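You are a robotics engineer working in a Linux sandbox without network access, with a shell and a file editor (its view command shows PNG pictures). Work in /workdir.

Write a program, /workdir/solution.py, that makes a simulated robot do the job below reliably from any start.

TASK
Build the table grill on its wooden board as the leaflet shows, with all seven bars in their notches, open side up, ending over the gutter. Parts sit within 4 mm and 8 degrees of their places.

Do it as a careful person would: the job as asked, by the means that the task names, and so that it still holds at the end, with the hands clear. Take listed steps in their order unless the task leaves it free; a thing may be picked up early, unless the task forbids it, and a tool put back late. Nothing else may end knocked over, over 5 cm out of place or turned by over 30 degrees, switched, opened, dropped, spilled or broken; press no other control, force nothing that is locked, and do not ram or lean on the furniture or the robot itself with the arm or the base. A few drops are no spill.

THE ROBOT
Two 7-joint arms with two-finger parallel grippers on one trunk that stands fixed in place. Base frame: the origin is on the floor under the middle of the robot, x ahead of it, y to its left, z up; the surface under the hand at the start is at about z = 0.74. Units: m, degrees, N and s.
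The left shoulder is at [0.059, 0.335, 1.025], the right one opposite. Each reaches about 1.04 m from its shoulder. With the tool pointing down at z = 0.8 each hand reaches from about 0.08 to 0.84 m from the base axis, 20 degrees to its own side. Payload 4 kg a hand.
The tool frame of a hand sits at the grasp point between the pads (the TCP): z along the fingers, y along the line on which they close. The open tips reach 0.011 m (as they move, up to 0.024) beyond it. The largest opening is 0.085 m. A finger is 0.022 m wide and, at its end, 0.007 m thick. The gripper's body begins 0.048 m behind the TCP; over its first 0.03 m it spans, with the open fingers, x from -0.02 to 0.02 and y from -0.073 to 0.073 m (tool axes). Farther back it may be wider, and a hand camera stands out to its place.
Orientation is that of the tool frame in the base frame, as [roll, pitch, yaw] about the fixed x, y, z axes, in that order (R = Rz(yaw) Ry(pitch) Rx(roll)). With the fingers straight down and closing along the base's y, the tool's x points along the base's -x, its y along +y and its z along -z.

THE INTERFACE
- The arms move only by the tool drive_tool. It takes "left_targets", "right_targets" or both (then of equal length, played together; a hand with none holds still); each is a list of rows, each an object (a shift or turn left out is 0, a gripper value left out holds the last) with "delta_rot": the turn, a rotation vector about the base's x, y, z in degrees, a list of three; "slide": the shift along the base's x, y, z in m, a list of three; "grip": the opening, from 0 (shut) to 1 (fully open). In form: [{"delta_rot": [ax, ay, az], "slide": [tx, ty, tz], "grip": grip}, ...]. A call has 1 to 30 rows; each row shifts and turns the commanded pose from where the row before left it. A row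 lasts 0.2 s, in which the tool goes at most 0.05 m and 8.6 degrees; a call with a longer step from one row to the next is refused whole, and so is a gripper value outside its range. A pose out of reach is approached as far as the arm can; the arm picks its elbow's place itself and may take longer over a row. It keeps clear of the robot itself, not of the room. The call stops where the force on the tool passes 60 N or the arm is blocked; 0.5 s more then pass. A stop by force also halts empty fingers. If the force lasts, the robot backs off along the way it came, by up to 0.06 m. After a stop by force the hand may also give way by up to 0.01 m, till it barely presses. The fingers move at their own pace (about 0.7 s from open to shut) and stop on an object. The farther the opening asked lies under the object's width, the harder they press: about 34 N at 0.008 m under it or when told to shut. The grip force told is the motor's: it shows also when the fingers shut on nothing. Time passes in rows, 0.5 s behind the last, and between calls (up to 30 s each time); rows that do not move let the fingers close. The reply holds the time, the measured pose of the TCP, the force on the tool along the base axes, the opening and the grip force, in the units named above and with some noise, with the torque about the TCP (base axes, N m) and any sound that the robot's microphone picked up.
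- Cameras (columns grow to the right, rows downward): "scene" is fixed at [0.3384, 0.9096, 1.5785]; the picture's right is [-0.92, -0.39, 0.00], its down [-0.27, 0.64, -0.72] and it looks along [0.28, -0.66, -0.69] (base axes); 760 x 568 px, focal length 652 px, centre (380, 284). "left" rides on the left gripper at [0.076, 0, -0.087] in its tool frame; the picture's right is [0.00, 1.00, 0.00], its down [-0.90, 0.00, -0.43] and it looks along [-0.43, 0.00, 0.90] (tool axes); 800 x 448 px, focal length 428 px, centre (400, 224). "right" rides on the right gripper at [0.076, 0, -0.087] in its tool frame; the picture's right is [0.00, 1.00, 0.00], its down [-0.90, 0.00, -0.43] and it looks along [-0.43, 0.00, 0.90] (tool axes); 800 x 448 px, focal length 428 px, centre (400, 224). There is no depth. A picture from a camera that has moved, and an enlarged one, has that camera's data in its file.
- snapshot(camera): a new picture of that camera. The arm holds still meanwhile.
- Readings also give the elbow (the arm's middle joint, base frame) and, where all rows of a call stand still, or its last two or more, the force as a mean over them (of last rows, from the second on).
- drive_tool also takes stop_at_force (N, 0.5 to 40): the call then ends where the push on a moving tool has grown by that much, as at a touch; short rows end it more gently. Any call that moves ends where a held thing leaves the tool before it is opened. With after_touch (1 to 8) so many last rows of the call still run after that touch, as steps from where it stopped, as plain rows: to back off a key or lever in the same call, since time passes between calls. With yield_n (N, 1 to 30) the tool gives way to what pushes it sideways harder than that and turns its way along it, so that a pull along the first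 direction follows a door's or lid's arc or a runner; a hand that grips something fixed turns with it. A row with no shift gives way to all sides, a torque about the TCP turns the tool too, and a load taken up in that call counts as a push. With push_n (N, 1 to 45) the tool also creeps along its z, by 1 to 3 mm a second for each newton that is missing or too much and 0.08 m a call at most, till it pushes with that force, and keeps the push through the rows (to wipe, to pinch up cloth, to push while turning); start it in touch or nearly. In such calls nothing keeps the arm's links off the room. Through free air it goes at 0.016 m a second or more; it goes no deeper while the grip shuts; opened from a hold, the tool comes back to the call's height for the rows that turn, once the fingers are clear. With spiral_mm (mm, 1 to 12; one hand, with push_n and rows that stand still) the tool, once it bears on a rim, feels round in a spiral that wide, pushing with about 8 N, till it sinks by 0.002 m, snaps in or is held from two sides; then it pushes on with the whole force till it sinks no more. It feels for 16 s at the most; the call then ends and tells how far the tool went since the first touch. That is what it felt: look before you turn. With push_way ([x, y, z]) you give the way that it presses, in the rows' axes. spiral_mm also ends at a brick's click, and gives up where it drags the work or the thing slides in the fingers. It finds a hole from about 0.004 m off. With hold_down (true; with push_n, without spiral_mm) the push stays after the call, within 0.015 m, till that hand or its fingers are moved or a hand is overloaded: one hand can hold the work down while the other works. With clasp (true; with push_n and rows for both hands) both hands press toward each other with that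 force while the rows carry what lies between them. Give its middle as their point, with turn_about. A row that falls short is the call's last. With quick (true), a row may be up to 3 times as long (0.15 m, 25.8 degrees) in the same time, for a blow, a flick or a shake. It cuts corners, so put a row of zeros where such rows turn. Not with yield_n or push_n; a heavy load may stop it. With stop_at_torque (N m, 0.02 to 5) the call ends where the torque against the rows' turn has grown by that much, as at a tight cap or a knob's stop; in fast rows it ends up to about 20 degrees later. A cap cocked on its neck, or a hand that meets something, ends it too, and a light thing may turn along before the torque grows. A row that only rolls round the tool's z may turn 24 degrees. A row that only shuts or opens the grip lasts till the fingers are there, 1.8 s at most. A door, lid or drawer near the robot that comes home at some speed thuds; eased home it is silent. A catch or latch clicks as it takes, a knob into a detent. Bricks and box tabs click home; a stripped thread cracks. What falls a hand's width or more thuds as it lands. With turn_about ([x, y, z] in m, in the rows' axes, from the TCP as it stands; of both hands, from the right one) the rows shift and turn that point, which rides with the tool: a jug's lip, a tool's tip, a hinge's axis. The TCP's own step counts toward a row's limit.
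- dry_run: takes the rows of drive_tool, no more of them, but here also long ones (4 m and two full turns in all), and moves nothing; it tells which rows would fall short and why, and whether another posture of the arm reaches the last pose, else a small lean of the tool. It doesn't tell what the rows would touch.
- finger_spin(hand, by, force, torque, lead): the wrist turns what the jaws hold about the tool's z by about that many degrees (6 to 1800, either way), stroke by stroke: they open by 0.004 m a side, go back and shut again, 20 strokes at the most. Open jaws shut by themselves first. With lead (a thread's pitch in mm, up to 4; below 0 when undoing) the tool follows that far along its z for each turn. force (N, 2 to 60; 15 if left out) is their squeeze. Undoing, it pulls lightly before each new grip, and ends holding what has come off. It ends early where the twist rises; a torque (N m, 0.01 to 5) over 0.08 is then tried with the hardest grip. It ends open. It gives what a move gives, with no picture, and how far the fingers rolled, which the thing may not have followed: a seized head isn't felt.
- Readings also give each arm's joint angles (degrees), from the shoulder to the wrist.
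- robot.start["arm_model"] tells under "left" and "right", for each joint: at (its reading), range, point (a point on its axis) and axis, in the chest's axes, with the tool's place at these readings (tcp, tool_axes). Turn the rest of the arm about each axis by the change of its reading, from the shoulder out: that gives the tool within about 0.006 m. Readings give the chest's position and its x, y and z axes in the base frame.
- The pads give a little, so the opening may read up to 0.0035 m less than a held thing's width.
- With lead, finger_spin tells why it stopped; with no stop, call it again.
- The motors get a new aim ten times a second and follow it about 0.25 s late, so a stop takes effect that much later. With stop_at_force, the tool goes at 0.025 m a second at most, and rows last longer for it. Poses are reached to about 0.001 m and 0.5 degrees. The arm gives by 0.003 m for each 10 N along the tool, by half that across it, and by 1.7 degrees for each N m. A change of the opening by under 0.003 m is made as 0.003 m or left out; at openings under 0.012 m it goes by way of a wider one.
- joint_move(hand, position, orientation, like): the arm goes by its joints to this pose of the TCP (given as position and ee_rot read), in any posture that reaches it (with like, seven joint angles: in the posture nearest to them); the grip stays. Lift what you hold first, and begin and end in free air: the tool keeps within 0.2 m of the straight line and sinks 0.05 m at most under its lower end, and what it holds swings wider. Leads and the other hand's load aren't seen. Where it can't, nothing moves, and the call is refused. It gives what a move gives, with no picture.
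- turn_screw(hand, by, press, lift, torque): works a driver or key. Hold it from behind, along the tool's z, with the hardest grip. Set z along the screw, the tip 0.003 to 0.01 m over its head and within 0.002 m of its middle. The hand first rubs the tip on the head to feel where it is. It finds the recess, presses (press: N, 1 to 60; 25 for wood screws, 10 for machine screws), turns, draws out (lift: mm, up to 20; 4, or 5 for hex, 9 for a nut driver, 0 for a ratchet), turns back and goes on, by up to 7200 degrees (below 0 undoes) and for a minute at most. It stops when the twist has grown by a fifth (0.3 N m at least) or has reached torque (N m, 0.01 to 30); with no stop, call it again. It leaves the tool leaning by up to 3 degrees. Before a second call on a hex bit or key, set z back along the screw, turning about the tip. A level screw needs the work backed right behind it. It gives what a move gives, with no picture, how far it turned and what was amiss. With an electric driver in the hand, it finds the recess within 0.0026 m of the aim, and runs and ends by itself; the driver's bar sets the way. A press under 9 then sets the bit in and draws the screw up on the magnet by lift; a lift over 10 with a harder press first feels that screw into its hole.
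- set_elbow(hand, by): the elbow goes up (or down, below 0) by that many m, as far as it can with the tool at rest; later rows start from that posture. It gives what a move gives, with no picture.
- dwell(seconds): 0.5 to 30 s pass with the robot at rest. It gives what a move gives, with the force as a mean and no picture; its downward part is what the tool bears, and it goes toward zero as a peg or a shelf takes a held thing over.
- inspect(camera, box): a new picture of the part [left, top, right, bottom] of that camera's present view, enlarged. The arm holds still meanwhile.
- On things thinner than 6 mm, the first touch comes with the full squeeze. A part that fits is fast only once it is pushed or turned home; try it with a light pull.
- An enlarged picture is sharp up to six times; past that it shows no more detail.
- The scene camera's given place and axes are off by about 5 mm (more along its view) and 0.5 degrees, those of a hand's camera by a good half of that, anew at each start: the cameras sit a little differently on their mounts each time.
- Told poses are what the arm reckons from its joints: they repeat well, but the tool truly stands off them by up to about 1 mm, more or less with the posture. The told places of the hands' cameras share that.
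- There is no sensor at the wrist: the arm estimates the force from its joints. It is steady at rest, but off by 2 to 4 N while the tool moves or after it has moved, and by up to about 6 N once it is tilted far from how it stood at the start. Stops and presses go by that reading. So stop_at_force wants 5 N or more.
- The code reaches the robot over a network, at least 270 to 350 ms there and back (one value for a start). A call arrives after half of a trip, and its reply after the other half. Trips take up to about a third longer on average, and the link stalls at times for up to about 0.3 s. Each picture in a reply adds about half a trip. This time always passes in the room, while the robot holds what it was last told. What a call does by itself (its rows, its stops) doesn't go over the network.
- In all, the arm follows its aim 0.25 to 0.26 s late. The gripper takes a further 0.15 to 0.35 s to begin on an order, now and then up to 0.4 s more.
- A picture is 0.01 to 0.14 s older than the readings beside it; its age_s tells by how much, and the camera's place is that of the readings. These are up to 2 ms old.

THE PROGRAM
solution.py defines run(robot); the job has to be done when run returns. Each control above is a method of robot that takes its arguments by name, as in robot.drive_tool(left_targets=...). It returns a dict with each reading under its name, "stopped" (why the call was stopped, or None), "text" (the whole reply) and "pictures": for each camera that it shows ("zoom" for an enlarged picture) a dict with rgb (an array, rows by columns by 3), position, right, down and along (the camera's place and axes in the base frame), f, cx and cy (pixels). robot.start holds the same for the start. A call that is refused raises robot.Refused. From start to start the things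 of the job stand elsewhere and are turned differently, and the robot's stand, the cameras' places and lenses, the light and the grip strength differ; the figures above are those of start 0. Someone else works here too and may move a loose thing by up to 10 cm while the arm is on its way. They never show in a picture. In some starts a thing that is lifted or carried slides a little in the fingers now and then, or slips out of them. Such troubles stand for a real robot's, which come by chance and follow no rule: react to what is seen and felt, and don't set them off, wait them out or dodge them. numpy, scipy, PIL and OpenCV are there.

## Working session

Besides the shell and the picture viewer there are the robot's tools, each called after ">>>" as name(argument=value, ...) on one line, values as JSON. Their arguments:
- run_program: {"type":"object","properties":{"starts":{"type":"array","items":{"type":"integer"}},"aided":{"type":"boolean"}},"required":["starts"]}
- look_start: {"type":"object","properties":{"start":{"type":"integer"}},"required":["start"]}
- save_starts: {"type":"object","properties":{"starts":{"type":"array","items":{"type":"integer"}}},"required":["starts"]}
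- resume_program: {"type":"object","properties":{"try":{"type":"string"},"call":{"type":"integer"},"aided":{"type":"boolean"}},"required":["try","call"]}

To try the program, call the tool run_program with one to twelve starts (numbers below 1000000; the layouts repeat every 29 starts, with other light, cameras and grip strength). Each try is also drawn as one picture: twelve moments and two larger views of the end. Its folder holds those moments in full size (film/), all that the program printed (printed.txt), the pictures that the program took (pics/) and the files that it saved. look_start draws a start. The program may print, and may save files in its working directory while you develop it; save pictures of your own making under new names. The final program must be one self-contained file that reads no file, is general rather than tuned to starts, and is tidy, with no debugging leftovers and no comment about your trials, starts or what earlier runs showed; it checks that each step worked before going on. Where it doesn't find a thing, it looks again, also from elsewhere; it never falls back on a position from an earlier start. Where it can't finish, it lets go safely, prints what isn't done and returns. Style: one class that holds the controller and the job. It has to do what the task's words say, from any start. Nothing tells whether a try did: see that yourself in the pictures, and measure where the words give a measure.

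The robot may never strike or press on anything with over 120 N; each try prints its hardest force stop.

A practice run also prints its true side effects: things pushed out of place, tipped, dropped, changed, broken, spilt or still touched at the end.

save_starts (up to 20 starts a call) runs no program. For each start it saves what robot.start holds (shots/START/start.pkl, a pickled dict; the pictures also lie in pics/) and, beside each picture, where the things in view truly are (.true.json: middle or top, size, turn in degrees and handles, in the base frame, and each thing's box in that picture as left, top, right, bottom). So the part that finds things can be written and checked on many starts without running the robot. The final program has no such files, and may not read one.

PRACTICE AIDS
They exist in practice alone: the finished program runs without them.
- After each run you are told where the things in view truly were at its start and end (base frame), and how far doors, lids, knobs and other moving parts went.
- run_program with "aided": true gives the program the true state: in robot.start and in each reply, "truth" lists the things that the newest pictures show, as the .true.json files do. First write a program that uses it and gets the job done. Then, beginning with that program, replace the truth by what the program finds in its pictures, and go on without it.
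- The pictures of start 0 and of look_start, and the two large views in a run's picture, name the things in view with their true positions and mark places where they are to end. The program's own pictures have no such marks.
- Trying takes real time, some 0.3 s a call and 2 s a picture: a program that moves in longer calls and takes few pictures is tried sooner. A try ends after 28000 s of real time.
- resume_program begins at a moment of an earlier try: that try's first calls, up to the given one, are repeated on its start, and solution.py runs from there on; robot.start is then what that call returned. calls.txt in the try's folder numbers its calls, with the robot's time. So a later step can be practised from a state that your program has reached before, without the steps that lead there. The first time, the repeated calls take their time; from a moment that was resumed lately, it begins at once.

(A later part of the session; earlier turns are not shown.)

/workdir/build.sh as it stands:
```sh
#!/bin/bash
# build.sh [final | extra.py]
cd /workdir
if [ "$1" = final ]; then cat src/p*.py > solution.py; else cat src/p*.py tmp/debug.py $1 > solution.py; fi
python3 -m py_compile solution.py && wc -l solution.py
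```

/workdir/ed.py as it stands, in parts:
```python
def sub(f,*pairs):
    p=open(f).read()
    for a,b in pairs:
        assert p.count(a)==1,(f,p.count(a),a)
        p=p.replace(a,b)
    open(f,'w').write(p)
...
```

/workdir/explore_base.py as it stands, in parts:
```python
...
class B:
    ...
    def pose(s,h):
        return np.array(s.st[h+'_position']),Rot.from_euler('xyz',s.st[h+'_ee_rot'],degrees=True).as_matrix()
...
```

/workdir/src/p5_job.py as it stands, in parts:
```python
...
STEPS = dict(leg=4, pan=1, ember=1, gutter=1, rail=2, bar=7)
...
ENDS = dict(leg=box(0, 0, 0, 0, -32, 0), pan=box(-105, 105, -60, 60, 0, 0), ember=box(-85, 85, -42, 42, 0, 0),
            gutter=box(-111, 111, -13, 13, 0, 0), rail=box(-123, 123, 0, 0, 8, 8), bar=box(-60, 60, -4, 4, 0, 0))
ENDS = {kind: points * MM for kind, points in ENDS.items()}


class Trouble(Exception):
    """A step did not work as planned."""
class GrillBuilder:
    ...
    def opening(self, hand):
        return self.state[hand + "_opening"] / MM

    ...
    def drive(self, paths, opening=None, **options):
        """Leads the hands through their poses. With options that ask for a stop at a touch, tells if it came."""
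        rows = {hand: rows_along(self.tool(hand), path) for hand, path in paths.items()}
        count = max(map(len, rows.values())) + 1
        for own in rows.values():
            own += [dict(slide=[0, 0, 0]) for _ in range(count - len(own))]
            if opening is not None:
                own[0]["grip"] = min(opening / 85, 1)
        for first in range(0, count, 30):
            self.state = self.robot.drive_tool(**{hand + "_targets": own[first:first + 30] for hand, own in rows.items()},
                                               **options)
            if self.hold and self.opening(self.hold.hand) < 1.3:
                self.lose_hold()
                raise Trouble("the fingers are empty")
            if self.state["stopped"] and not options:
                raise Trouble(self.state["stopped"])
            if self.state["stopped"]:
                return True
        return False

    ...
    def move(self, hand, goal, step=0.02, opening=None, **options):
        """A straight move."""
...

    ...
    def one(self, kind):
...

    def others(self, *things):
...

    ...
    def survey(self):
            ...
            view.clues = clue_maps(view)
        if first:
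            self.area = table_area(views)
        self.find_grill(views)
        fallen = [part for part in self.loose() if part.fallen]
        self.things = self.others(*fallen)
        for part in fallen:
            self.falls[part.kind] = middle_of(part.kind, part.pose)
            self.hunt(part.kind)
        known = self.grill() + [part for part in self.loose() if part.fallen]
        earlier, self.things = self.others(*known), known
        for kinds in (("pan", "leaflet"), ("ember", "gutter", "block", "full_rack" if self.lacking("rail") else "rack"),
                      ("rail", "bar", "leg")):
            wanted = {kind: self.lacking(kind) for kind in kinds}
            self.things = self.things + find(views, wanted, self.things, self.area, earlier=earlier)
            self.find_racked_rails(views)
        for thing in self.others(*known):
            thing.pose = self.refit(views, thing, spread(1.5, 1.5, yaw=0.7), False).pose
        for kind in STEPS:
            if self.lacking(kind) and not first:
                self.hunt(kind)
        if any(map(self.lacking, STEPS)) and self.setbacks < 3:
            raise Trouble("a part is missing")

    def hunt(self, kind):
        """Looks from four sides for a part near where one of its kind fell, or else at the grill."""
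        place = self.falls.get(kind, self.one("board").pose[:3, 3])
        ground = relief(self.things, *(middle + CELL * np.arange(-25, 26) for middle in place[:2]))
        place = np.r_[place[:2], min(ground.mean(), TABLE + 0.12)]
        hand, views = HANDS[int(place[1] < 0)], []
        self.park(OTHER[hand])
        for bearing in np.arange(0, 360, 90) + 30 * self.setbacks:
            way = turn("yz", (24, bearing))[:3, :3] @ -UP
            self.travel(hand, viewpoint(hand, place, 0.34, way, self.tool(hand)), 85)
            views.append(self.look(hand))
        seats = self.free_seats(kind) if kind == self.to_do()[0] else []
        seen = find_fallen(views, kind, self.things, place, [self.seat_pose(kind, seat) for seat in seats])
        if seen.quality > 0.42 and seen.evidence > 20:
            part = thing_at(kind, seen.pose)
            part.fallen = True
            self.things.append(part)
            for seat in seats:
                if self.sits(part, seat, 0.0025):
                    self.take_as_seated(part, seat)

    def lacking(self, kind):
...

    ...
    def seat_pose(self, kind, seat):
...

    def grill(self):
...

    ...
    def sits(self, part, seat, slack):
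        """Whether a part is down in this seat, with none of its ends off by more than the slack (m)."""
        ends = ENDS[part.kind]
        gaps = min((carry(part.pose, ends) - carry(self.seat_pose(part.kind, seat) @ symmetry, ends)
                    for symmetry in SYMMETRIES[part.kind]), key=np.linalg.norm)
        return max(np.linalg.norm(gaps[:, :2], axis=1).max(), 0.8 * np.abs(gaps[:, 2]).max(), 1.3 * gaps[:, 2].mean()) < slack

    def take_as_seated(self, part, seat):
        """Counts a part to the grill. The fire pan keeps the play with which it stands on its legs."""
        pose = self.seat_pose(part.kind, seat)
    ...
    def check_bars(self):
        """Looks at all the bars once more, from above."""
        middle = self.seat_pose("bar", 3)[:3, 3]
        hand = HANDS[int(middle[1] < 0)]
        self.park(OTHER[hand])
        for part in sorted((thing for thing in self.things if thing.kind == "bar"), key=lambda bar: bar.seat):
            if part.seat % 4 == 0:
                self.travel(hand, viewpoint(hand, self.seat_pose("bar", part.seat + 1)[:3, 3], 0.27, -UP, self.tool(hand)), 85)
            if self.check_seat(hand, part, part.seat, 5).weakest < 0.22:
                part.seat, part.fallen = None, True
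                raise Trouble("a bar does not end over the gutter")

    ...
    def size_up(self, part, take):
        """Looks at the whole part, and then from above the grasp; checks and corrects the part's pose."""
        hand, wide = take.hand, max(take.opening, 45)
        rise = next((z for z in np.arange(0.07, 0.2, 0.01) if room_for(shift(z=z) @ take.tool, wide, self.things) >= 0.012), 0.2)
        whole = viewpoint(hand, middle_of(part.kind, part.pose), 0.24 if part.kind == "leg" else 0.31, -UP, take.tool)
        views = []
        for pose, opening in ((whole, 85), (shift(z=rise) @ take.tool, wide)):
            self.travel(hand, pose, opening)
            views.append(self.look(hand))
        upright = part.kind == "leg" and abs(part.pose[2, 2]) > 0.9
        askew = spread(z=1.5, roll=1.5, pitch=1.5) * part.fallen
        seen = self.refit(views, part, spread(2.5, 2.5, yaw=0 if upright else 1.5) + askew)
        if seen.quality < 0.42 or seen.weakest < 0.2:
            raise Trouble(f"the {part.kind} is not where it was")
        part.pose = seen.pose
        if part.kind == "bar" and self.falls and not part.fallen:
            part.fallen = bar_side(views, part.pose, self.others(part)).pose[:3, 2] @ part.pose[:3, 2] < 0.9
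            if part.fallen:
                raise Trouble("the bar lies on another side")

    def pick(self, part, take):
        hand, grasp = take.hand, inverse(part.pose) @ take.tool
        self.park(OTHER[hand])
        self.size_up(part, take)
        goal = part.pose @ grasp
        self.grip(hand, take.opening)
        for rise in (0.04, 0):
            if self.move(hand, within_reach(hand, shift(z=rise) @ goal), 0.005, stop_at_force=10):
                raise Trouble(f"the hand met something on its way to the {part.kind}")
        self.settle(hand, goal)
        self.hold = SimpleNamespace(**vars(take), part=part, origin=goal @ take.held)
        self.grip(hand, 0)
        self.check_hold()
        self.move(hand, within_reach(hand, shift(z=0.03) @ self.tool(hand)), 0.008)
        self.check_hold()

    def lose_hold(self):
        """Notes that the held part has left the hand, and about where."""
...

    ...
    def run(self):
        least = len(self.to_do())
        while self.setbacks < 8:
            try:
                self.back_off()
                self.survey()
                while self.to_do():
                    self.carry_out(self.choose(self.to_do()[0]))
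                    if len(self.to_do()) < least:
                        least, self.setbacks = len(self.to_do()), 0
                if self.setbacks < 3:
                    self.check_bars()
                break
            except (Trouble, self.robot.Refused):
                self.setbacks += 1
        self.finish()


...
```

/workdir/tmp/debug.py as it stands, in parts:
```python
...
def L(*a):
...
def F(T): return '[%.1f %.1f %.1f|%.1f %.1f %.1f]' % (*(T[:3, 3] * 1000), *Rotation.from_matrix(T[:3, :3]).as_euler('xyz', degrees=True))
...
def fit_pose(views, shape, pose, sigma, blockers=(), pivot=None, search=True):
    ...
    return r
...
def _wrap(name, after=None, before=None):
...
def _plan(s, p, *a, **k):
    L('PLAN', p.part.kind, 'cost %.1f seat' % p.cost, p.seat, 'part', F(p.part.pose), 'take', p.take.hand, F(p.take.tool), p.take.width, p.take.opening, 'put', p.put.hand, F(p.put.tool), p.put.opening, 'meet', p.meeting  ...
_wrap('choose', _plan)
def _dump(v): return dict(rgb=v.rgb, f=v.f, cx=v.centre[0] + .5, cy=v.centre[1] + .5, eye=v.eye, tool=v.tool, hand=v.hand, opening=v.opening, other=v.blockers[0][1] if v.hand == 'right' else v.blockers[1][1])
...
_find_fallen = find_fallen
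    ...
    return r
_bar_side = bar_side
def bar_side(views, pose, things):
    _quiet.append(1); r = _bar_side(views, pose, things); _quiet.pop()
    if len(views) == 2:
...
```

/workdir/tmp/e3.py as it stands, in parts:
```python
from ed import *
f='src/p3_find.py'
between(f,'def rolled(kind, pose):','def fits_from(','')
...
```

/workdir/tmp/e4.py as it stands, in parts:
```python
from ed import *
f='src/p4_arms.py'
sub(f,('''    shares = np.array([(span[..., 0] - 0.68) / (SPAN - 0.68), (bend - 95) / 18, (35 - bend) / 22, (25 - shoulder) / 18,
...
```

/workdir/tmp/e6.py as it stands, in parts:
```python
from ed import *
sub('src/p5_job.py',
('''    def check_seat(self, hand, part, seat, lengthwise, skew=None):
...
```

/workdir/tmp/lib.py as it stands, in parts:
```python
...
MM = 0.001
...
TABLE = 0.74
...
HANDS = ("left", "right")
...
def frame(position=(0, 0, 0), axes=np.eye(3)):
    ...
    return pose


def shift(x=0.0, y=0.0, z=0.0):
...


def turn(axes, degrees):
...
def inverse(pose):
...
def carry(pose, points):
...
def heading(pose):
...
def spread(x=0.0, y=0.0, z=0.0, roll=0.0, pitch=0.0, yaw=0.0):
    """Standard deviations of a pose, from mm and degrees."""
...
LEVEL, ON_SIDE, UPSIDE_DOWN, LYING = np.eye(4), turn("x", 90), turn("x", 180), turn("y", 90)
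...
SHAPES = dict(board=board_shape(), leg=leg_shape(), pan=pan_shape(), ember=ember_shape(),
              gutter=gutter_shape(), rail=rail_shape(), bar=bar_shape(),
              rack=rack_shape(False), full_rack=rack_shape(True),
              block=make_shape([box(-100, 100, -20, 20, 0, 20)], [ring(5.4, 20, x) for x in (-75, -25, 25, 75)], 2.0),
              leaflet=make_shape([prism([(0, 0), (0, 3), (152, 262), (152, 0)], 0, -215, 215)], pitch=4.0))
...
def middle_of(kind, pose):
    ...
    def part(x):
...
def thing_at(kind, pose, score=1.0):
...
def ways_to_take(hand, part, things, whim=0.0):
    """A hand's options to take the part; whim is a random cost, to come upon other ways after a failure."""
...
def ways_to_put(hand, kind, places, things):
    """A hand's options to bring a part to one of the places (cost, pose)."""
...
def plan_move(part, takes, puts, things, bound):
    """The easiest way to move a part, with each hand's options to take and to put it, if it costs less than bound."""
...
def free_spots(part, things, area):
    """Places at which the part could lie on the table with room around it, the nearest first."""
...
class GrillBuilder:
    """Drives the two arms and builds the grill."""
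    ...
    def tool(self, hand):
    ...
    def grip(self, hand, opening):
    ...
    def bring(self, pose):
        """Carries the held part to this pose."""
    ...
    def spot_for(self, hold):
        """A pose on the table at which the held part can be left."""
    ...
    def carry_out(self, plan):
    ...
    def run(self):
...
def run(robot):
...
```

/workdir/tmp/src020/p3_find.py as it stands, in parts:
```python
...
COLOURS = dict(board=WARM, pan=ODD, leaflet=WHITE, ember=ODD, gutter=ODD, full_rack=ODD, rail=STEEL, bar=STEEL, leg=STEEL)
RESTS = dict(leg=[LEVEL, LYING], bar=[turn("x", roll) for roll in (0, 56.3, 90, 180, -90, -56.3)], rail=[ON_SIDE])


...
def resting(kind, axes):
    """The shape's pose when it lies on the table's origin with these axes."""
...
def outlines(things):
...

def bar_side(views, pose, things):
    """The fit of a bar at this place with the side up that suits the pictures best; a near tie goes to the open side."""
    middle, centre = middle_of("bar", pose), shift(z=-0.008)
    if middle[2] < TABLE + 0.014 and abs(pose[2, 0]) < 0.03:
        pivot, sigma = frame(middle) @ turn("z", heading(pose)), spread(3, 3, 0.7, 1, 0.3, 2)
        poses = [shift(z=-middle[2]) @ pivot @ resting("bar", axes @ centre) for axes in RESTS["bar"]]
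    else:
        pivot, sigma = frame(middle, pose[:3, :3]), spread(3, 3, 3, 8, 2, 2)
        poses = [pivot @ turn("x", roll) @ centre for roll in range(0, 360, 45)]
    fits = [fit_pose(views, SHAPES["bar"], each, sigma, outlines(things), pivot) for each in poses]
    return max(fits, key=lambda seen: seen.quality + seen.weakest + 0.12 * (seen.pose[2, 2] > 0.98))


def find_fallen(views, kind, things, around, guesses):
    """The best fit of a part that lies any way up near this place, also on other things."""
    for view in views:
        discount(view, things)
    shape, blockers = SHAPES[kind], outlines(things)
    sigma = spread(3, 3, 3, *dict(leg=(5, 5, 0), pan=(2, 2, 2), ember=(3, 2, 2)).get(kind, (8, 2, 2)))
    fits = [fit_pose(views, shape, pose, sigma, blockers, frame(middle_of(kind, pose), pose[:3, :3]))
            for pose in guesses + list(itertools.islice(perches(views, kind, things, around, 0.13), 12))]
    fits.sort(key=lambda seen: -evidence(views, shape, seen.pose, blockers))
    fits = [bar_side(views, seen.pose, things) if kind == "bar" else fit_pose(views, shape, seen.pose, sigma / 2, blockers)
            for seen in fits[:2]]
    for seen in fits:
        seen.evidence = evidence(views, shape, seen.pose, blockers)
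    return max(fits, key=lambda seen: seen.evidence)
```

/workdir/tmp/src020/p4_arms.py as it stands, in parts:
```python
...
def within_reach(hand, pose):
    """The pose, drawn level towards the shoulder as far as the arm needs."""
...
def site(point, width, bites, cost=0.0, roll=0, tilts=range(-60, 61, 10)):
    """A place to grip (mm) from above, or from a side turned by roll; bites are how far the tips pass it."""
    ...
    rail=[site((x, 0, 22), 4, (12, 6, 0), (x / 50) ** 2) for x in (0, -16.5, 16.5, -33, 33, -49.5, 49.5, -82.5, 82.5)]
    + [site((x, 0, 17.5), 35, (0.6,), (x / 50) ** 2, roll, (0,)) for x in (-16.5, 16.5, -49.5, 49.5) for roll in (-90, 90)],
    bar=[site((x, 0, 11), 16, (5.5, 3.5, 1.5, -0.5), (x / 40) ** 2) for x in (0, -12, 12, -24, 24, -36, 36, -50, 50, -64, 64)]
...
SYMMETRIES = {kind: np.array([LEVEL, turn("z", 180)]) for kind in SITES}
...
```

```bash
cd /workdir && cat > tmp/e7.py <<'EOF'
from ed import *
sub('src/p3_find.py',
('''def bar_side(views, pose, things):
    """The fit of a bar at this place with the side up that suits the pictures best; a near tie goes to the open side."""
    middle, centre = middle_of("bar", pose), shift(z=-0.008)
    if middle[2] < TABLE + 0.014 and abs(pose[2, 0]) < 0.03:
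        pivot, sigma = frame(middle) @ turn("z", heading(pose)), spread(3, 3, 0.7, 1, 0.3, 2)
        poses = [shift(z=-middle[2]) @ pivot @ resting("bar", axes @ centre) for axes in RESTS["bar"]]
    else:
        pivot, sigma = frame(middle, pose[:3, :3]), spread(3, 3, 3, 8, 2, 2)
        poses = [pivot @ turn("x", roll) @ centre for roll in range(0, 360, 45)]
    fits = [fit_pose(views, SHAPES["bar"], each, sigma, outlines(things), pivot) for each in poses]
    return max(fits, key=lambda seen: seen.quality + seen.weakest + 0.12 * (seen.pose[2, 2] > 0.98))


def find_fallen(views, kind, things, around, guesses):
    """The best fit of a part that lies any way up near this place, also on other things."""
''','''def best_side(views, kind, pose, things, rolls=()):
    """The fit of a bar or gutter at this place with the roll that suits the pictures best; a near tie goes to the open side."""
    middle, centre = middle_of(kind, pose), frame(-middle_of(kind, LEVEL))
    if middle[2] < TABLE + 0.016 and abs(pose[2, 0]) < 0.03:
        pivot, sigma = frame(middle) @ turn("z", heading(pose)), spread(3, 3, 0.7, 1, 0.3, 2)
        poses = [shift(z=-middle[2]) @ pivot @ resting(kind, turn("x", roll) @ centre) for roll in rolls or BAR_ROLLS]
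    else:
        pivot, sigma = frame(middle, pose[:3, :3]), spread(3, 3, 3, 8, 2, 2)
        poses = [pivot @ turn("x", roll) @ centre for roll in rolls or range(0, 360, 45)]
    fits = [fit_pose(views, SHAPES[kind], each, sigma, outlines(things), pivot) for each in poses]
    return max(fits, key=lambda seen: seen.quality + seen.weakest + 0.12 * (seen.pose[2, 2] > 0.98))


def find_fallen(views, kind, things, around, guesses, rolls):
    """The best fit of a part that lies any way up near this place, also on other things."""
'''),
('''    fits = [bar_side(views, seen.pose, things) if kind == "bar" else fit_pose(views, shape, seen.pose, sigma / 2, blockers)
            for seen in fits[:2]]
''','''    fits = [best_side(views, kind, seen.pose, things, rolls) if kind in ("bar", "gutter")
            else fit_pose(views, shape, seen.pose, sigma / 2, blockers) for seen in fits[:2]]
'''),
('''RESTS = dict(leg=[LEVEL, LYING], bar=[turn("x", roll) for roll in (0, 56.3, 90, 180, -90, -56.3)], rail=[ON_SIDE])
''','''BAR_ROLLS = (0, 56.3, 90, 180, -90, -56.3)
RESTS = dict(leg=[LEVEL, LYING], gutter=[turn("x", roll) for roll in (0, 90, 180, -90)], rail=[ON_SIDE],
             bar=[turn("x", roll) for roll in BAR_ROLLS])
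'''))
sub('src/p4_arms.py',
('''site((x, 0, 17.5), 35, (0.6,), (x / 50) ** 2, roll, (0,))''','''site((x, 0, 17.5), 35, (8, 4, 0.6), (x / 50) ** 2, roll, (0,))'''))
sub('src/p5_job.py',
('''ENDS = {kind: points * MM for kind, points in ENDS.items()}
''','''ENDS = {kind: points * MM for kind, points in ENDS.items()}
# Pictures hardly tell which side of the gutter is open. Its pinch by the wall does: these are tried, setback by setback.
GUTTER_ROLLS = (0, 0, 0, 90, -90, 0, 180, 90, -90, 0, 90, -90)
'''),
('''            if self.hold and self.opening(self.hold.hand) < 1.3:
                self.lose_hold()
                raise Trouble("the fingers are empty")
            if self.state["stopped"] and not options:
                raise Trouble(self.state["stopped"])
            if self.state["stopped"]:
                return True
''','''            stopped = self.state["stopped"]
            if stopped and "left the tool" in stopped:
                self.state = self.robot.dwell(seconds=1)
            if self.hold and self.opening(self.hold.hand) < 1.3:
                self.lose_hold()
                raise Trouble("the fingers are empty")
            if stopped and not options:
                raise Trouble(stopped)
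            if stopped:
                return True
'''),
('''            self.hunt(part.kind)
        known''','''            self.hunt(part.kind, self.falls[part.kind])
        known'''),
('''        for kind in STEPS:
            if self.lacking(kind) and not first:
                self.hunt(kind)
''','''        for kind in STEPS:
            for place in (self.one("board").pose[:3, 3], self.falls.get(kind)):
                if self.lacking(kind) and place is not None and not first:
                    self.hunt(kind, place)
'''),
('''    def hunt(self, kind):
        """Looks from four sides for a part near where one of its kind fell, or else at the grill."""
        place = self.falls.get(kind, self.one("board").pose[:3, 3])
''','''    def hunt(self, kind, place):
        """Looks from four sides for a part that has fallen near this place."""
'''),
('''        seen = find_fallen(views, kind, self.things, place, [self.seat_pose(kind, seat) for seat in seats])
''','''        seen = find_fallen(views, kind, self.things, place, [self.seat_pose(kind, seat) for seat in seats],
                           [GUTTER_ROLLS[self.setbacks]] * (kind == "gutter"))
'''),
('''        """Whether a part is down in this seat, with none of its ends off by more than the slack (m)."""
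        ends = ENDS[part.kind]
        gaps = min((carry(part.pose, ends) - carry(self.seat_pose(part.kind, seat) @ symmetry, ends)
                    for symmetry in SYMMETRIES[part.kind]), key=np.linalg.norm)
''','''        """Whether a part is down in this seat, with none of its ends off by more than the slack (m).

        The gutter may lie anywhere between its stops.
        """
        ends, offset = ENDS[part.kind], inverse(self.seat_pose(part.kind, seat)) @ part.pose
        gaps = min((carry(offset, ends) - carry(symmetry, ends) for symmetry in SYMMETRIES[part.kind]), key=np.linalg.norm)
        gaps[:, 0] *= 0.6 if part.kind == "gutter" else 1
'''),
('''.weakest < 0.22:''','''.weakest < 0.18:'''),
('''part.fallen = bar_side(views, part.pose, self.others(part))''','''part.fallen = best_side(views, "bar", part.pose, self.others(part))'''),
('''            if self.move(hand, within_reach(hand, shift(z=rise) @ goal), 0.005, stop_at_force=10):
''','''            if self.move(hand, within_reach(hand, shift(z=rise) @ goal), 0.005, stop_at_force=10):
                part.fallen = True
'''),
('''        while self.setbacks < 8:''','''        while self.setbacks < len(GUTTER_ROLLS):'''))
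sub('tmp/debug.py',
('''def find_fallen(views, kind, things, around, guesses):
    t = time.process_time(); r = _find_fallen(views, kind, things, around, guesses)''','''def find_fallen(views, kind, things, around, guesses, rolls):
    t = time.process_time(); r = _find_fallen(views, kind, things, around, guesses, rolls)'''),
('''_bar_side = bar_side
def bar_side(views, pose, things):
    _quiet.append(1); r = _bar_side(views, pose, things); _quiet.pop()''','''_best_side = best_side
def best_side(views, *a):
    _quiet.append(1); r = _best_side(views, *a); _quiet.pop()'''),
('''_wrap('choose', _plan)''','''_wrap('choose', _plan, lambda s, kind: pickle.dump({k: v for k, v in vars(s).items() if k not in ('robot', 'state')}, open('c%04d.pkl' % s.state['clock'], 'wb')))'''))
EOF
PYTHONPATH=. python3 tmp/e7.py; ./build.sh; cat tmp/flip.py; ls tmp/*.py | tr '\n' ' '; head -5 runs/021_start70/calls.txt; python3 sm.py 021 70
```

```text
1930 solution.py
def _to(b, part, k):
    things = b.others(part); there = thing_at('bar', shift(*part.pose[:2, 3]) @ resting('bar', RESTS['bar'][k]))
    takes = [ways_to_take(h, part, things) for h in HANDS]; best = None
    for spot in itertools.islice(free_spots(there, things, b.area), 5):
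        best = plan_move(part, takes, [ways_to_put(h, 'bar', [(0, spot)], things) for h in HANDS], things, best.cost if best else 20) or best
    if not best: raise Trouble('no plan')
    best.seat = None; b.cpu = 0; _plan(b, best); b.carry_out(best)
def _roll(p): return Rotation.from_matrix(p.pose[:3, :3]).as_euler('xyz', degrees=True)[0]
def TEST(b):
    b.survey(); rng = np.random.default_rng(int(time.time() * 1000) % 100000)
    for k in rng.permutation([1, 2, 3, 5]):
        part = min(b.loose('bar'), key=lambda t: abs(t.pose[0, 3] - .55) + rng.random() * .1 + (t.pose[2, 2] < .9))
        for goal in (k, 0):
            try: _to(b, part, goal); ok = 'ok'
            except (Trouble, b.robot.Refused) as e: ok = 'FAILED ' + str(e)[:60]; b.back_off()
            part.fallen = True
            b.things = b.others(part); b.falls['bar'] = middle_of('bar', part.pose); n = len(b.things); b.hunt('bar')
            if len(b.things) == n: print('lost'); b.survey(); break
            part = b.things[-1]; print('%.0f' % b.state['clock'], 'goal', goal, ok, 'roll %.0f' % _roll(part))
tmp/debug.py tmp/drops.py tmp/e1.py tmp/e2.py tmp/e3.py tmp/e4.py tmp/e5.py tmp/e6.py tmp/e7.py tmp/edit1.py tmp/edit2.py tmp/exp_small.py tmp/exp_survey.py tmp/flip.py tmp/lib.py tmp/mem.py tmp/padm.py tmp/qs.py tmp/replay.py tmp/rolls.py tmp/t1.py tmp/t10.py tmp/t11.py tmp/t12.py tmp/t13.py tmp/t14.py tmp/t15.py tmp/t16.py tmp/t17.py tmp/t18.py tmp/t19.py tmp/t2.py tmp/t20.py tmp/t21.py tmp/t22.py tmp/t23.py tmp/t24.py tmp/t25.py tmp/t26.py tmp/t3.py tmp/t30.py tmp/t31.py tmp/t32.py tmp/t33.py tmp/t34.py tmp/t35.py tmp/t36.py tmp/t37.py tmp/t38.py tmp/t4.py tmp/t5.py tmp/t6.py tmp/t7.py tmp/t8.py tmp/t9.py tmp/t9b.py tmp/x39.py 1 2.0 s drive_tool
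2 2.4 s snapshot
3 3.1 s snapshot
4 9.8 s drive_tool
5 10.2 s snapshot
70 21:leg1L0 84:leg3L0 123:leg0L0 161:leg2L0 197:pan0L0 251:ember0L1 296:gutter0R5 348:rail0R4 389:rail1R3 431:bar0L2 498:bar1L2 541:bar2L2 586:bar3R3 635:bar4R3 680:bar5R2 726:bar6R2
```

```bash
cd /workdir && cat > tmp/drops2.py <<'EOF'
import os; _rng = np.random.default_rng(int(time.time() * 1000) % 100000 + os.getpid())
_done = set(); _choose = GrillBuilder.choose
def _to(b, part, roll):
    things = b.others(part); there = thing_at(part.kind, shift(*part.pose[:2, 3]) @ resting(part.kind, turn('x', roll)))
    takes = [ways_to_take(h, part, things) for h in HANDS]; best = None
    for spot in itertools.islice(free_spots(there, things, b.area), 6):
        best = plan_move(part, takes, [ways_to_put(h, part.kind, [(0, spot)], things) for h in HANDS], things, best.cost if best else 20) or best
    if not best: return print('no flip plan')
    best.seat = None; b.cpu = 0; _plan(b, best); b.carry_out(best); part.fallen = True; L('TEST FLIP', roll); print('%.0f' % b.state['clock'], 'FLIP', roll); raise Trouble('test')
def _choose2(b, kind):
    if kind == 'gutter' and kind not in _done:
        _done.add(kind); _to(b, b.one('gutter'), _rng.choice([90, -90, 90, -90, 180]))
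    if kind == 'bar' and _rng.random() < 2: raise SystemExit
    return _choose(b, kind)
_place = GrillBuilder.place
def _place2(b, plan):
    key = (plan.part.kind, plan.seat)
    if key[0] == 'rail' and key not in _done:
        _done.add(key); h = b.hold.hand; things = b.others(plan.part)
        if key[1] == 0:
            b.hold.width = 4; spot = b.spot_for(b.hold); b.bring(shift(z=.04) @ spot @ turn('x', _rng.choice([-15, 15])))
        else:
            b.move(h, within_reach(h, shift(*_rng.normal(size=2) * .03, _rng.random() * .04 + .02) @ b.tool(h)))
        L('TEST DROP rail', F(b.tool(h) @ b.hold.held)); print('%.0f' % b.state['clock'], 'DROP rail'); b.grip(h, 9); b.grip(h, 18); b.grip(h, 0)
    return _place(b, plan)
GrillBuilder.place = _place2; GrillBuilder.choose = _choose2
def TEST(b):
    with suppress(SystemExit): b.run()
EOF
./build.sh tmp/drops2.py
```

```text
1958 solution.py
```

>>> run_program(starts=[88,91,92,94,99,100], aided=true)

```text
start 88: the program ran to its end; ended at 1088 s after 516 calls; force stops 0; side effects: none; picture: runs/023_start88/film.png
truly, at the start (base frame, m): wooden grill board middle [0.605, 0.113, 0.752], turned -92.0 degrees; steel grill leg middle [0.441, 0.289, 0.772], turned -16.0 degrees; steel grill leg middle [0.585, -0.06, 0.772], turned -54.0 degrees; steel grill leg middle [0.488, -0.055, 0.772], turned -53.0 degrees; steel grill leg middle [0.427, 0.074, 0.772], turned 25.0 degrees; black fire pan middle [0.755, 0.503, 0.78], turned 107.0 degrees; brown ember pan middle [0.507, 0.454, 0.752], turned -90.0 degrees; brass grease gutter middle [0.783, 0.01, 0.75], turned 91.0 degrees; notched rail middle [0.674, -0.178, 0.765], turned -93.0 degrees; notched rail middle [0.722, -0.181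, 0.765], turned -93.0 degrees; steel channel bar middle [0.413, -0.204, 0.748], turned 175.0 degrees; steel channel bar middle [0.54, -0.124, 0.748], turned -89.0 degrees; steel channel bar middle [0.535, -0.201, 0.748], turned -79.0 degrees; steel channel bar middle [0.89, -0.263, 0.748], turned -49.0 degrees; steel channel bar middle [0.545, -0.466, 0.748], turned 66.0 degrees; steel channel bar middle [0.534, -0.279, 0.748], turned -95.0 degrees
truly, at the end (base frame, m): wooden grill board middle [0.605, 0.113, 0.752], turned -92.0 degrees; steel grill leg middle [0.669, 0.216, 0.784], turned -108.0 degrees; steel grill leg middle [0.662, 0.006, 0.784], turned 40.0 degrees; steel grill leg middle [0.542, 0.01, 0.784], turned -39.0 degrees; steel grill leg middle [0.549, 0.22, 0.784], turned -37.0 degrees; black fire pan middle [0.59, 0.114, 0.844], turned -92.0 degrees; brown ember pan middle [0.606, 0.113, 0.819], turned 88.0 degrees; brass grease gutter middle [0.512, 0.119, 0.841], turned -92.0 degrees; notched rail middle [0.558, 0.116, 0.851], turned -92.0 degrees; notched rail middle [0.654, 0.112, 0.851], turned -92.0 degrees; steel channel bar middle [0.413, -0.204, 0.748], turned 175.0 degrees; steel channel bar middle [0.54, -0.124, 0.748], turned -89.0 degrees; steel channel bar middle [0.535, -0.201, 0.748], turned -79.0 degrees; steel channel bar middle [0.89, -0.263, 0.748], turned -49.0 degrees; steel channel bar middle [0.545, -0.466, 0.748], turned 66.0 degrees; steel channel bar middle [0.534, -0.279, 0.748], turned -95.0 degrees
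116 TROUBLE drive the fingers are empty
500 FLIP 90
563 TROUBLE pick the hand met something on its way to the gutter
629 TROUBLE pick the hand met something on its way to the gutter
783 DROP rail
788 TROUBLE drive the fingers are empty
916 DROP rail
921 TROUBLE drive the fingers are empty
993 TROUBLE drive the fingers are empty
end 1086.8 seated 9

start 91: the program ran to its end; ended at 700 s after 339 calls; force stops 0; side effects: none; picture: runs/023_start91/film.png
truly, at the start (base frame, m): wooden grill board middle [0.665, 0.05, 0.752], turned -90.0 degrees; steel grill leg middle [0.58, 0.242, 0.772], turned -111.0 degrees; steel grill leg middle [0.543, 0.201, 0.772], turned 78.0 degrees; steel grill leg middle [0.547, 0.029, 0.772], turned 39.0 degrees; steel grill leg middle [0.461, -0.139, 0.772], turned -23.0 degrees; black fire pan middle [0.712, 0.35, 0.78], turned 90.0 degrees; brown ember pan middle [0.54, 0.483, 0.752], turned -98.0 degrees; brass grease gutter middle [0.826, 0.016, 0.75], turned -91.0 degrees; notched rail middle [0.711, -0.238, 0.765], turned -87.0 degrees; notched rail middle [0.759, -0.236, 0.765], turned -87.0 degrees; steel channel bar middle [0.574, -0.121, 0.748], turned -97.0 degrees; steel channel bar middle [0.582, -0.174, 0.748], turned -86.0 degrees; steel channel bar middle [0.878, -0.342, 0.748], turned 42.0 degrees; steel channel bar middle [0.568, -0.273, 0.748], turned -81.0 degrees; steel channel bar middle [0.58, -0.221, 0.748], turned 96.0 degrees; steel channel bar middle [0.547, -0.364, 0.748], turned -90.0 degrees
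truly, at the end (base frame, m): wooden grill board middle [0.665, 0.05, 0.752], turned -90.0 degrees; steel grill leg middle [0.725, 0.155, 0.784], turned 159.0 degrees; steel grill leg middle [0.605, 0.155, 0.784], turned 89.0 degrees; steel grill leg middle [0.605, -0.055, 0.784], turned -8.0 degrees; black fire pan middle [0.65, 0.05, 0.844], turned -90.0 degrees; brown ember pan middle [0.667, 0.049, 0.819], turned 90.0 degrees; brass grease gutter middle [0.572, 0.051, 0.841], turned 90.0 degrees; notched rail middle [0.618, 0.051, 0.851], turned -90.0 degrees; notched rail middle [0.715, 0.051, 0.851], turned -90.0 degrees; steel channel bar middle [0.574, -0.121, 0.748], turned -97.0 degrees; steel channel bar middle [0.582, -0.174, 0.748], turned -86.0 degrees; steel channel bar middle [0.878, -0.342, 0.748], turned 42.0 degrees; steel channel bar middle [0.568, -0.273, 0.748], turned -81.0 degrees; steel channel bar middle [0.58, -0.221, 0.748], turned 96.0 degrees; steel channel bar middle [0.547, -0.364, 0.748], turned -90.0 degrees; steel channel bar middle [0.679, -0.422, 0.748], turned -96.0 degrees
no flip plan
468 DROP rail
472 TROUBLE drive the fingers are empty
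601 DROP rail
605 TROUBLE drive the fingers are empty
end 699.0 seated 9

start 92: the program ran to its end; ended at 768 s after 380 calls; force stops 0; side effects: none; picture: runs/023_start92/film.png
truly, at the start (base frame, m): wooden grill board middle [0.625, 0.047, 0.752], turned -85.0 degrees; steel grill leg middle [0.423, 0.064, 0.772], turned -11.0 degrees; steel grill leg middle [0.503, 0.107, 0.749], turned -143.0 degrees; steel grill leg middle [0.649, -0.139, 0.772], turned -27.0 degrees; steel grill leg middle [0.645, 0.249, 0.772], turned 82.0 degrees; black fire pan middle [0.715, 0.446, 0.78], turned 122.0 degrees; brown ember pan middle [0.465, 0.345, 0.752], turned -91.0 degrees; brass grease gutter middle [0.798, 0.065, 0.75], turned -73.0 degrees; notched rail middle [0.74, -0.29, 0.765], turned -85.0 degrees; notched rail middle [0.788, -0.286, 0.765], turned -85.0 degrees; steel channel bar middle [0.521, -0.141, 0.748], turned -94.0 degrees; steel channel bar middle [0.623, -0.497, 0.748], turned -117.0 degrees; steel channel bar middle [0.555, -0.188, 0.748], turned -89.0 degrees; steel channel bar middle [0.606, -0.245, 0.748], turned 90.0 degrees; steel channel bar middle [0.596, -0.306, 0.748], turned -86.0 degrees; steel channel bar middle [0.52, -0.348, 0.748], turned -92.0 degrees
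truly, at the end (base frame, m): wooden grill board middle [0.625, 0.047, 0.752], turned -85.0 degrees; steel grill leg middle [0.574, -0.063, 0.784], turned -66.0 degrees; steel grill leg middle [0.557, 0.147, 0.784], turned -134.0 degrees; steel grill leg middle [0.694, -0.053, 0.784], turned -37.0 degrees; steel grill leg middle [0.677, 0.156, 0.784], turned 117.0 degrees; black fire pan middle [0.61, 0.045, 0.844], turned -86.0 degrees; brown ember pan middle [0.626, 0.046, 0.819], turned 95.0 degrees; brass grease gutter middle [0.532, 0.045, 0.846], turned 94.0 degrees; notched rail middle [0.74, -0.29, 0.765], turned -85.0 degrees; notched rail middle [0.788, -0.286, 0.765], turned -85.0 degrees; steel channel bar middle [0.521, -0.141, 0.748], turned -94.0 degrees; steel channel bar middle [0.623, -0.497, 0.748], turned -117.0 degrees; steel channel bar middle [0.555, -0.188, 0.748], turned -89.0 degrees; steel channel bar middle [0.606, -0.245, 0.748], turned 90.0 degrees; steel channel bar middle [0.596, -0.306, 0.748], turned -86.0 degrees; steel channel bar middle [0.52, -0.348, 0.748], turned -92.0 degrees
solution.py:1881: UserWarning: Gimbal lock detected. Setting third angle to zero since it is not possible to uniquely determine all angles.
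  if after: after(self, r, *a, **k)
solution.py:1375: UserWarning: Gimbal lock detected. Setting third angle to zero since it is not possible to uniquely determine all angles.
  return fit_pose(views, SHAPES[thing.kind], thing.pose, sigma, outlines(self.others(thing)),
413 FLIP -90
476 TROUBLE pick the hand met something on its way to the gutter
545 TROUBLE pick the hand met something on its way to the gutter
745 TROUBLE place the gutter does not go into its seat
745 TROUBLE back_off there is no room for the gutter
745 TROUBLE back_off there is no room for the gutter
745 TROUBLE back_off there is no room for the gutter
745 TROUBLE back_off there is no room for the gutter
745 TROUBLE back_off there is no room for the gutter
745 TROUBLE back_off there is no room for the gutter
745 TROUBLE back_off there is no room for the gutter
745 TROUBLE back_off there is no room for the gutter
745 TROUBLE back_off there is no room for the gutter
not done: gutter, rail, rail, bar, bar, bar, bar, bar, bar, bar
end 767.7 seated 6

start 94: the program ran to its end; ended at 1175 s after 554 calls; force stops 0; side effects: none; picture: runs/023_start94/film.png
truly, at the start (base frame, m): wooden grill board middle [0.596, 0.154, 0.752], turned -89.0 degrees; steel grill leg middle [0.52, 0.341, 0.772], turned -72.0 degrees; steel grill leg middle [0.412, 0.183, 0.772], turned -103.0 degrees; steel grill leg middle [0.624, -0.094, 0.772], turned -104.0 degrees; steel grill leg middle [0.576, -0.093, 0.772], turned 158.0 degrees; black fire pan middle [0.676, 0.498, 0.78], turned 9.0 degrees; brown ember pan middle [0.48, 0.46, 0.752], turned -90.0 degrees; brass grease gutter middle [0.793, 0.205, 0.75], turned -90.0 degrees; notched rail middle [0.687, -0.159, 0.765], turned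 -90.0 degrees; notched rail middle [0.735, -0.158, 0.765], turned -90.0 degrees; steel channel bar middle [0.552, -0.036, 0.748], turned -92.0 degrees; steel channel bar middle [0.688, -0.393, 0.748], turned 39.0 degrees; steel channel bar middle [0.827, -0.143, 0.748], turned -158.0 degrees; steel channel bar middle [0.572, -0.148, 0.748], turned 76.0 degrees; steel channel bar middle [0.534, -0.205, 0.748], turned -91.0 degrees; steel channel bar middle [0.564, -0.26, 0.748], turned -98.0 degrees
truly, at the end (base frame, m): wooden grill board middle [0.596, 0.154, 0.752], turned -89.0 degrees; steel grill leg middle [0.653, 0.261, 0.784], turned -71.0 degrees; steel grill leg middle [0.533, 0.257, 0.784], turned 168.0 degrees; steel grill leg middle [0.659, 0.05, 0.784], turned -72.0 degrees; steel grill leg middle [0.539, 0.048, 0.784], turned 174.0 degrees; black fire pan middle [0.58, 0.153, 0.844], turned -89.0 degrees; brown ember pan middle [0.597, 0.154, 0.819], turned 92.0 degrees; brass grease gutter middle [0.502, 0.151, 0.841], turned 92.0 degrees; notched rail middle [0.549, 0.152, 0.851], turned -89.0 degrees; notched rail middle [0.645, 0.155, 0.851], turned -89.0 degrees; steel channel bar middle [0.552, -0.036, 0.748], turned -92.0 degrees; steel channel bar middle [0.688, -0.393, 0.748], turned 39.0 degrees; steel channel bar middle [0.827, -0.143, 0.748], turned -158.0 degrees; steel channel bar middle [0.572, -0.148, 0.748], turned 76.0 degrees; steel channel bar middle [0.534, -0.205, 0.748], turned -91.0 degrees; steel channel bar middle [0.564, -0.26, 0.748], turned -98.0 degrees
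436 FLIP 180
504 TROUBLE pick the hand met something on its way to the gutter
573 TROUBLE pick the hand met something on its way to the gutter
629 TROUBLE pick the gutter is not where it was
703 TROUBLE check_hold the gutter is not between the fingers
775 TROUBLE pick the hand met something on its way to the gutter
947 DROP rail
951 TROUBLE drive the fingers are empty
1074 DROP rail
1079 TROUBLE drive the fingers are empty
end 1173.3 seated 9

start 99: the program ran to its end; ended at 986 s after 393 calls; force stops 0; side effects: none; picture: runs/023_start99/film.png
truly, at the start (base frame, m): wooden grill board middle [0.591, 0.144, 0.752], turned -89.0 degrees; steel grill leg middle [0.41, 0.094, 0.772], turned -15.0 degrees; steel grill leg middle [0.414, 0.054, 0.772], turned -96.0 degrees; steel grill leg middle [0.636, 0.36, 0.772], turned 92.0 degrees; steel grill leg middle [0.458, 0.292, 0.772], turned -84.0 degrees; black fire pan middle [0.734, 0.527, 0.78], turned -26.0 degrees; brown ember pan middle [0.485, 0.424, 0.752], turned -109.0 degrees; brass grease gutter middle [0.781, 0.076, 0.75], turned -110.0 degrees; notched rail middle [0.75, -0.183, 0.765], turned -86.0 degrees; notched rail middle [0.797, -0.18, 0.765], turned -86.0 degrees; steel channel bar middle [0.513, -0.025, 0.748], turned -84.0 degrees; steel channel bar middle [0.532, -0.067, 0.748], turned -89.0 degrees; steel channel bar middle [0.533, -0.111, 0.748], turned -96.0 degrees; steel channel bar middle [0.412, -0.177, 0.748], turned -4.0 degrees; steel channel bar middle [0.528, -0.213, 0.748], turned -83.0 degrees; steel channel bar middle [0.689, -0.16, 0.748], turned -10.0 degrees
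truly, at the end (base frame, m): wooden grill board middle [0.591, 0.144, 0.752], turned -89.0 degrees; steel grill leg middle [0.532, 0.038, 0.784], turned -74.0 degrees; steel grill leg middle [0.652, 0.04, 0.784], turned -69.0 degrees; steel grill leg middle [0.65, 0.25, 0.784], turned 93.0 degrees; steel grill leg middle [0.529, 0.248, 0.784], turned -50.0 degrees; black fire pan middle [0.576, 0.144, 0.844], turned -89.0 degrees; brown ember pan middle [0.592, 0.143, 0.819], turned 91.0 degrees; brass grease gutter middle [0.75, 0.11, 0.753], turned -90.0 degrees; notched rail middle [0.75, -0.183, 0.765], turned -86.0 degrees; notched rail middle [0.797, -0.18, 0.765], turned -86.0 degrees; steel channel bar middle [0.513, -0.025, 0.748], turned -84.0 degrees; steel channel bar middle [0.532, -0.067, 0.748], turned -89.0 degrees; steel channel bar middle [0.533, -0.111, 0.748], turned -96.0 degrees; steel channel bar middle [0.412, -0.177, 0.748], turned -4.0 degrees; steel channel bar middle [0.528, -0.213, 0.748], turned -83.0 degrees; steel channel bar middle [0.689, -0.16, 0.748], turned -10.0 degrees
378 FLIP -90
447 TROUBLE pick the gutter is not where it was
518 TROUBLE survey a part is missing
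574 TROUBLE pick the gutter is not where it was
628 TROUBLE pick the gutter is not where it was
679 TROUBLE pick the gutter is not where it was
732 TROUBLE pick the gutter is not where it was
780 TROUBLE pick the gutter is not where it was
831 TROUBLE pick the gutter is not where it was
882 TROUBLE pick the gutter is not where it was
934 TROUBLE pick the gutter is not where it was
978 TROUBLE pick the gutter is not where it was
not done: gutter, rail, rail, bar, bar, bar, bar, bar, bar, bar
end 985.8 seated 6

start 100: the program ran to its end; ended at 1686 s after 544 calls; force stops 0; side effects: none; picture: runs/023_start100/film.png
truly, at the start (base frame, m): wooden grill board middle [0.547, 0.068, 0.752], turned -94.0 degrees; steel grill leg middle [0.366, 0.174, 0.772], turned -96.0 degrees; steel grill leg middle [0.417, 0.2, 0.772], turned 120.0 degrees; steel grill leg middle [0.358, 0.063, 0.772], turned 139.0 degrees; steel grill leg middle [0.357, 0.114, 0.772], turned -18.0 degrees; black fire pan middle [0.663, 0.388, 0.78], turned -82.0 degrees; brown ember pan middle [0.431, 0.363, 0.752], turned -78.0 degrees; brass grease gutter middle [0.7, 0.062, 0.75], turned 91.0 degrees; notched rail middle [0.679, -0.263, 0.765], turned -82.0 degrees; notched rail middle [0.726, -0.256, 0.765], turned -82.0 degrees; steel channel bar middle [0.478, -0.132, 0.748], turned -89.0 degrees; steel channel bar middle [0.447, -0.171, 0.748], turned -90.0 degrees; steel channel bar middle [0.532, -0.256, 0.748], turned -92.0 degrees; steel channel bar middle [0.366, -0.057, 0.748], turned -1.0 degrees; steel channel bar middle [0.444, -0.298, 0.748], turned -88.0 degrees; steel channel bar middle [0.456, -0.337, 0.748], turned -91.0 degrees
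truly, at the end (base frame, m): wooden grill board middle [0.547, 0.068, 0.752], turned -94.0 degrees; steel grill leg middle [0.366, 0.174, 0.772], turned -96.0 degrees; steel grill leg middle [0.417, 0.2, 0.772], turned 120.0 degrees; steel grill leg middle [0.358, 0.063, 0.772], turned 139.0 degrees; steel grill leg middle [0.357, 0.114, 0.772], turned -18.0 degrees; black fire pan middle [0.663, 0.388, 0.78], turned -82.0 degrees; brown ember pan middle [0.431, 0.363, 0.752], turned -78.0 degrees; brass grease gutter middle [0.7, 0.062, 0.75], turned 91.0 degrees; notched rail middle [0.679, -0.263, 0.765], turned -82.0 degrees; notched rail middle [0.726, -0.256, 0.765], turned -82.0 degrees; steel channel bar middle [0.478, -0.132, 0.748], turned -89.0 degrees; steel channel bar middle [0.447, -0.171, 0.748], turned -90.0 degrees; steel channel bar middle [0.532, -0.256, 0.748], turned -92.0 degrees; steel channel bar middle [0.366, -0.057, 0.748], turned -1.0 degrees; steel channel bar middle [0.444, -0.298, 0.748], turned -88.0 degrees; steel channel bar middle [0.456, -0.337, 0.748], turned -91.0 degrees
23 TROUBLE survey a part is missing
179 TROUBLE survey a part is missing
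360 TROUBLE survey a part is missing
510 TROUBLE choose no leg can be found and reached
643 TROUBLE choose no leg can be found and reached
787 TROUBLE choose no leg can be found and reached
932 TROUBLE choose no leg can be found and reached
1076 TROUBLE choose no leg can be found and reached
1223 TROUBLE choose no leg can be found and reached
1380 TROUBLE choose no leg can be found and reached
1525 TROUBLE choose no leg can be found and reached
1673 TROUBLE choose no leg can be found and reached
not done: leg, leg, leg, leg, pan, ember, gutter, rail, rail, bar, bar, bar, bar, bar, bar, bar
end 1685.7 seated 0
```

```bash
cd /workdir; ./lg 023 100 0 520 170 | grep -E "thing|mounts|HUNT#|TROUBLE|SURVEY" | head -70; ls runs/023_start100 | head -30; ls runs/023_start100/pics | head -30
```

```text
 0 SURVEY
 23.3 TROUBLE in survey : a part is missing
 23.3 SURVEY
 118.4 HUNT#1 leg ev -82 q 0.22 w 0.16 [426 118.9 748.5|177.8 80.2 -97.7] TRUE(-69 -5 23 h39) around [546.64 67.64 764. ] cpu 2.8
 134.8 HUNT#2 pan ev -570 q 0.13 w 0.10 [441.7 3.4 763.7|15.1 -1.9 -84.5] TRUE(247 386 -18 h-47) around [546.64 67.64 764. ] cpu 12
 160.1 HUNT#3 ember ev -435 q 0.17 w 0.05 [422 28.5 758.2|-1.4 -8.2 0.8] TRUE(11 334 -18 h-25) around [546.64 67.64 764. ] cpu 5.4
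 178.8 HUNT#4 bar ev 279 q 0.43 w 0.38 [435.3 67.6 747.8|-70.1 0.6 90.3] TRUE(-62 -125 -3 h-4) around [546.64 67.64 764. ] cpu 8.7
 178.8 TROUBLE in survey : a part is missing
 178.8 SURVEY
 226.2 HUNT#5 bar ev 1086 q 0.76 w 0.68 [365.7 -57 739.3|-0.6 0 89.1] TRUE(0 0 1 h-0) around [427.75 67.58 745.65] cpu 7.1
 272.4 HUNT#6 leg ev -70 q 0.23 w 0.00 [425.7 90.1 753.4|178.6 80.1 -87.6] TRUE(-69 24 19 h39) around [546.76 67.79 764. ] cpu 2.7
 290.2 HUNT#7 pan ev -721 q 0.15 w 0.10 [483 73.9 758.3|-1.1 2.1 -95.7] TRUE(195 314 -18 h-9) around [546.76 67.79 764. ] cpu 12.1
 317.5 HUNT#8 ember ev -531 q 0.13 w 0.08 [420.4 106.5 760|-0.1 -8.7 0.5] TRUE(12 257 -20 h-25) around [546.76 67.79 764. ] cpu 4.9
 337.8 HUNT#9 bar ev 114 q 0.41 w 0.30 [425.1 32.7 739.4|-0.5 -0.1 90.4] TRUE(-59 -90 1 h-0) around [546.76 67.79 764. ] cpu 7.7
 360.3 HUNT#10 bar ev -35 q 0.39 w 0.24 [425.5 31.6 739|0.3 -0.1 89.9] TRUE(-60 -89 1 h-0) around [427.75 67.58 745.65] cpu 7.5
 360.3 TROUBLE in survey : a part is missing
 360.3 SURVEY
 411.6 HUNT#11 bar ev 1103 q 0.68 w 0.63 [366 -58 741.6|0.2 -0.1 89.1] TRUE(-0 1 -2 h-0) around [365.59 -57.03 740. ] cpu 7.2
 461.1 HUNT#12 leg ev -24 q 0.31 w 0.15 [425.4 118.7 750.2|-5.9 71.8 78.8] TRUE(-68 -5 22 h34) around [546.74 67.75 764. ] cpu 3
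 480.5 HUNT#13 pan ev -862 q 0.15 w 0.04 [532 181.7 763|1.9 -1.6 86.9] TRUE(114 208 -22 h-12) around [546.74 67.75 764. ] cpu 12.3
 509.8 HUNT#14 ember ev -379 q 0.17 w 0.01 [640.6 109.5 757|2.2 0.3 177.4] TRUE(-210 253 -17 h-4) around [546.74 67.75 764. ] cpu 5.1
 509.8 TROUBLE in choose : no leg can be found and reached
 509.8 SURVEY
c0509.pkl
c0643.pkl
c0786.pkl
c0931.pkl
c1076.pkl
c1223.pkl
c1379.pkl
c1525.pkl
c1673.pkl
calls.txt
f001_0.jpg
f001_1.jpg
f001_2.jpg
f001_3.jpg
f002_0.jpg
f002_1.jpg
f002_2.jpg
f002_3.jpg
f003_0.jpg
f003_1.jpg
f003_2.jpg
f003_3.jpg
f004_0.jpg
f004_1.jpg
f004_2.jpg
f004_3.jpg
f005_0.jpg
f005_1.jpg
f005_2.jpg
f005_3.jpg
000_left.json
000_left.png
000_right.json
000_right.png
000_scene.json
000_scene.png
002_left.json
002_left.png
003_right.json
003_right.png
006_left.json
006_left.png
007_right.json
007_right.png
009_left.json
009_left.png
010_right.json
010_right.png
013_left.json
013_left.png
014_right.json
014_right.png
016_left.json
016_left.png
017_right.json
017_right.png
021_left.json
021_left.png
022_right.json
022_right.png
```

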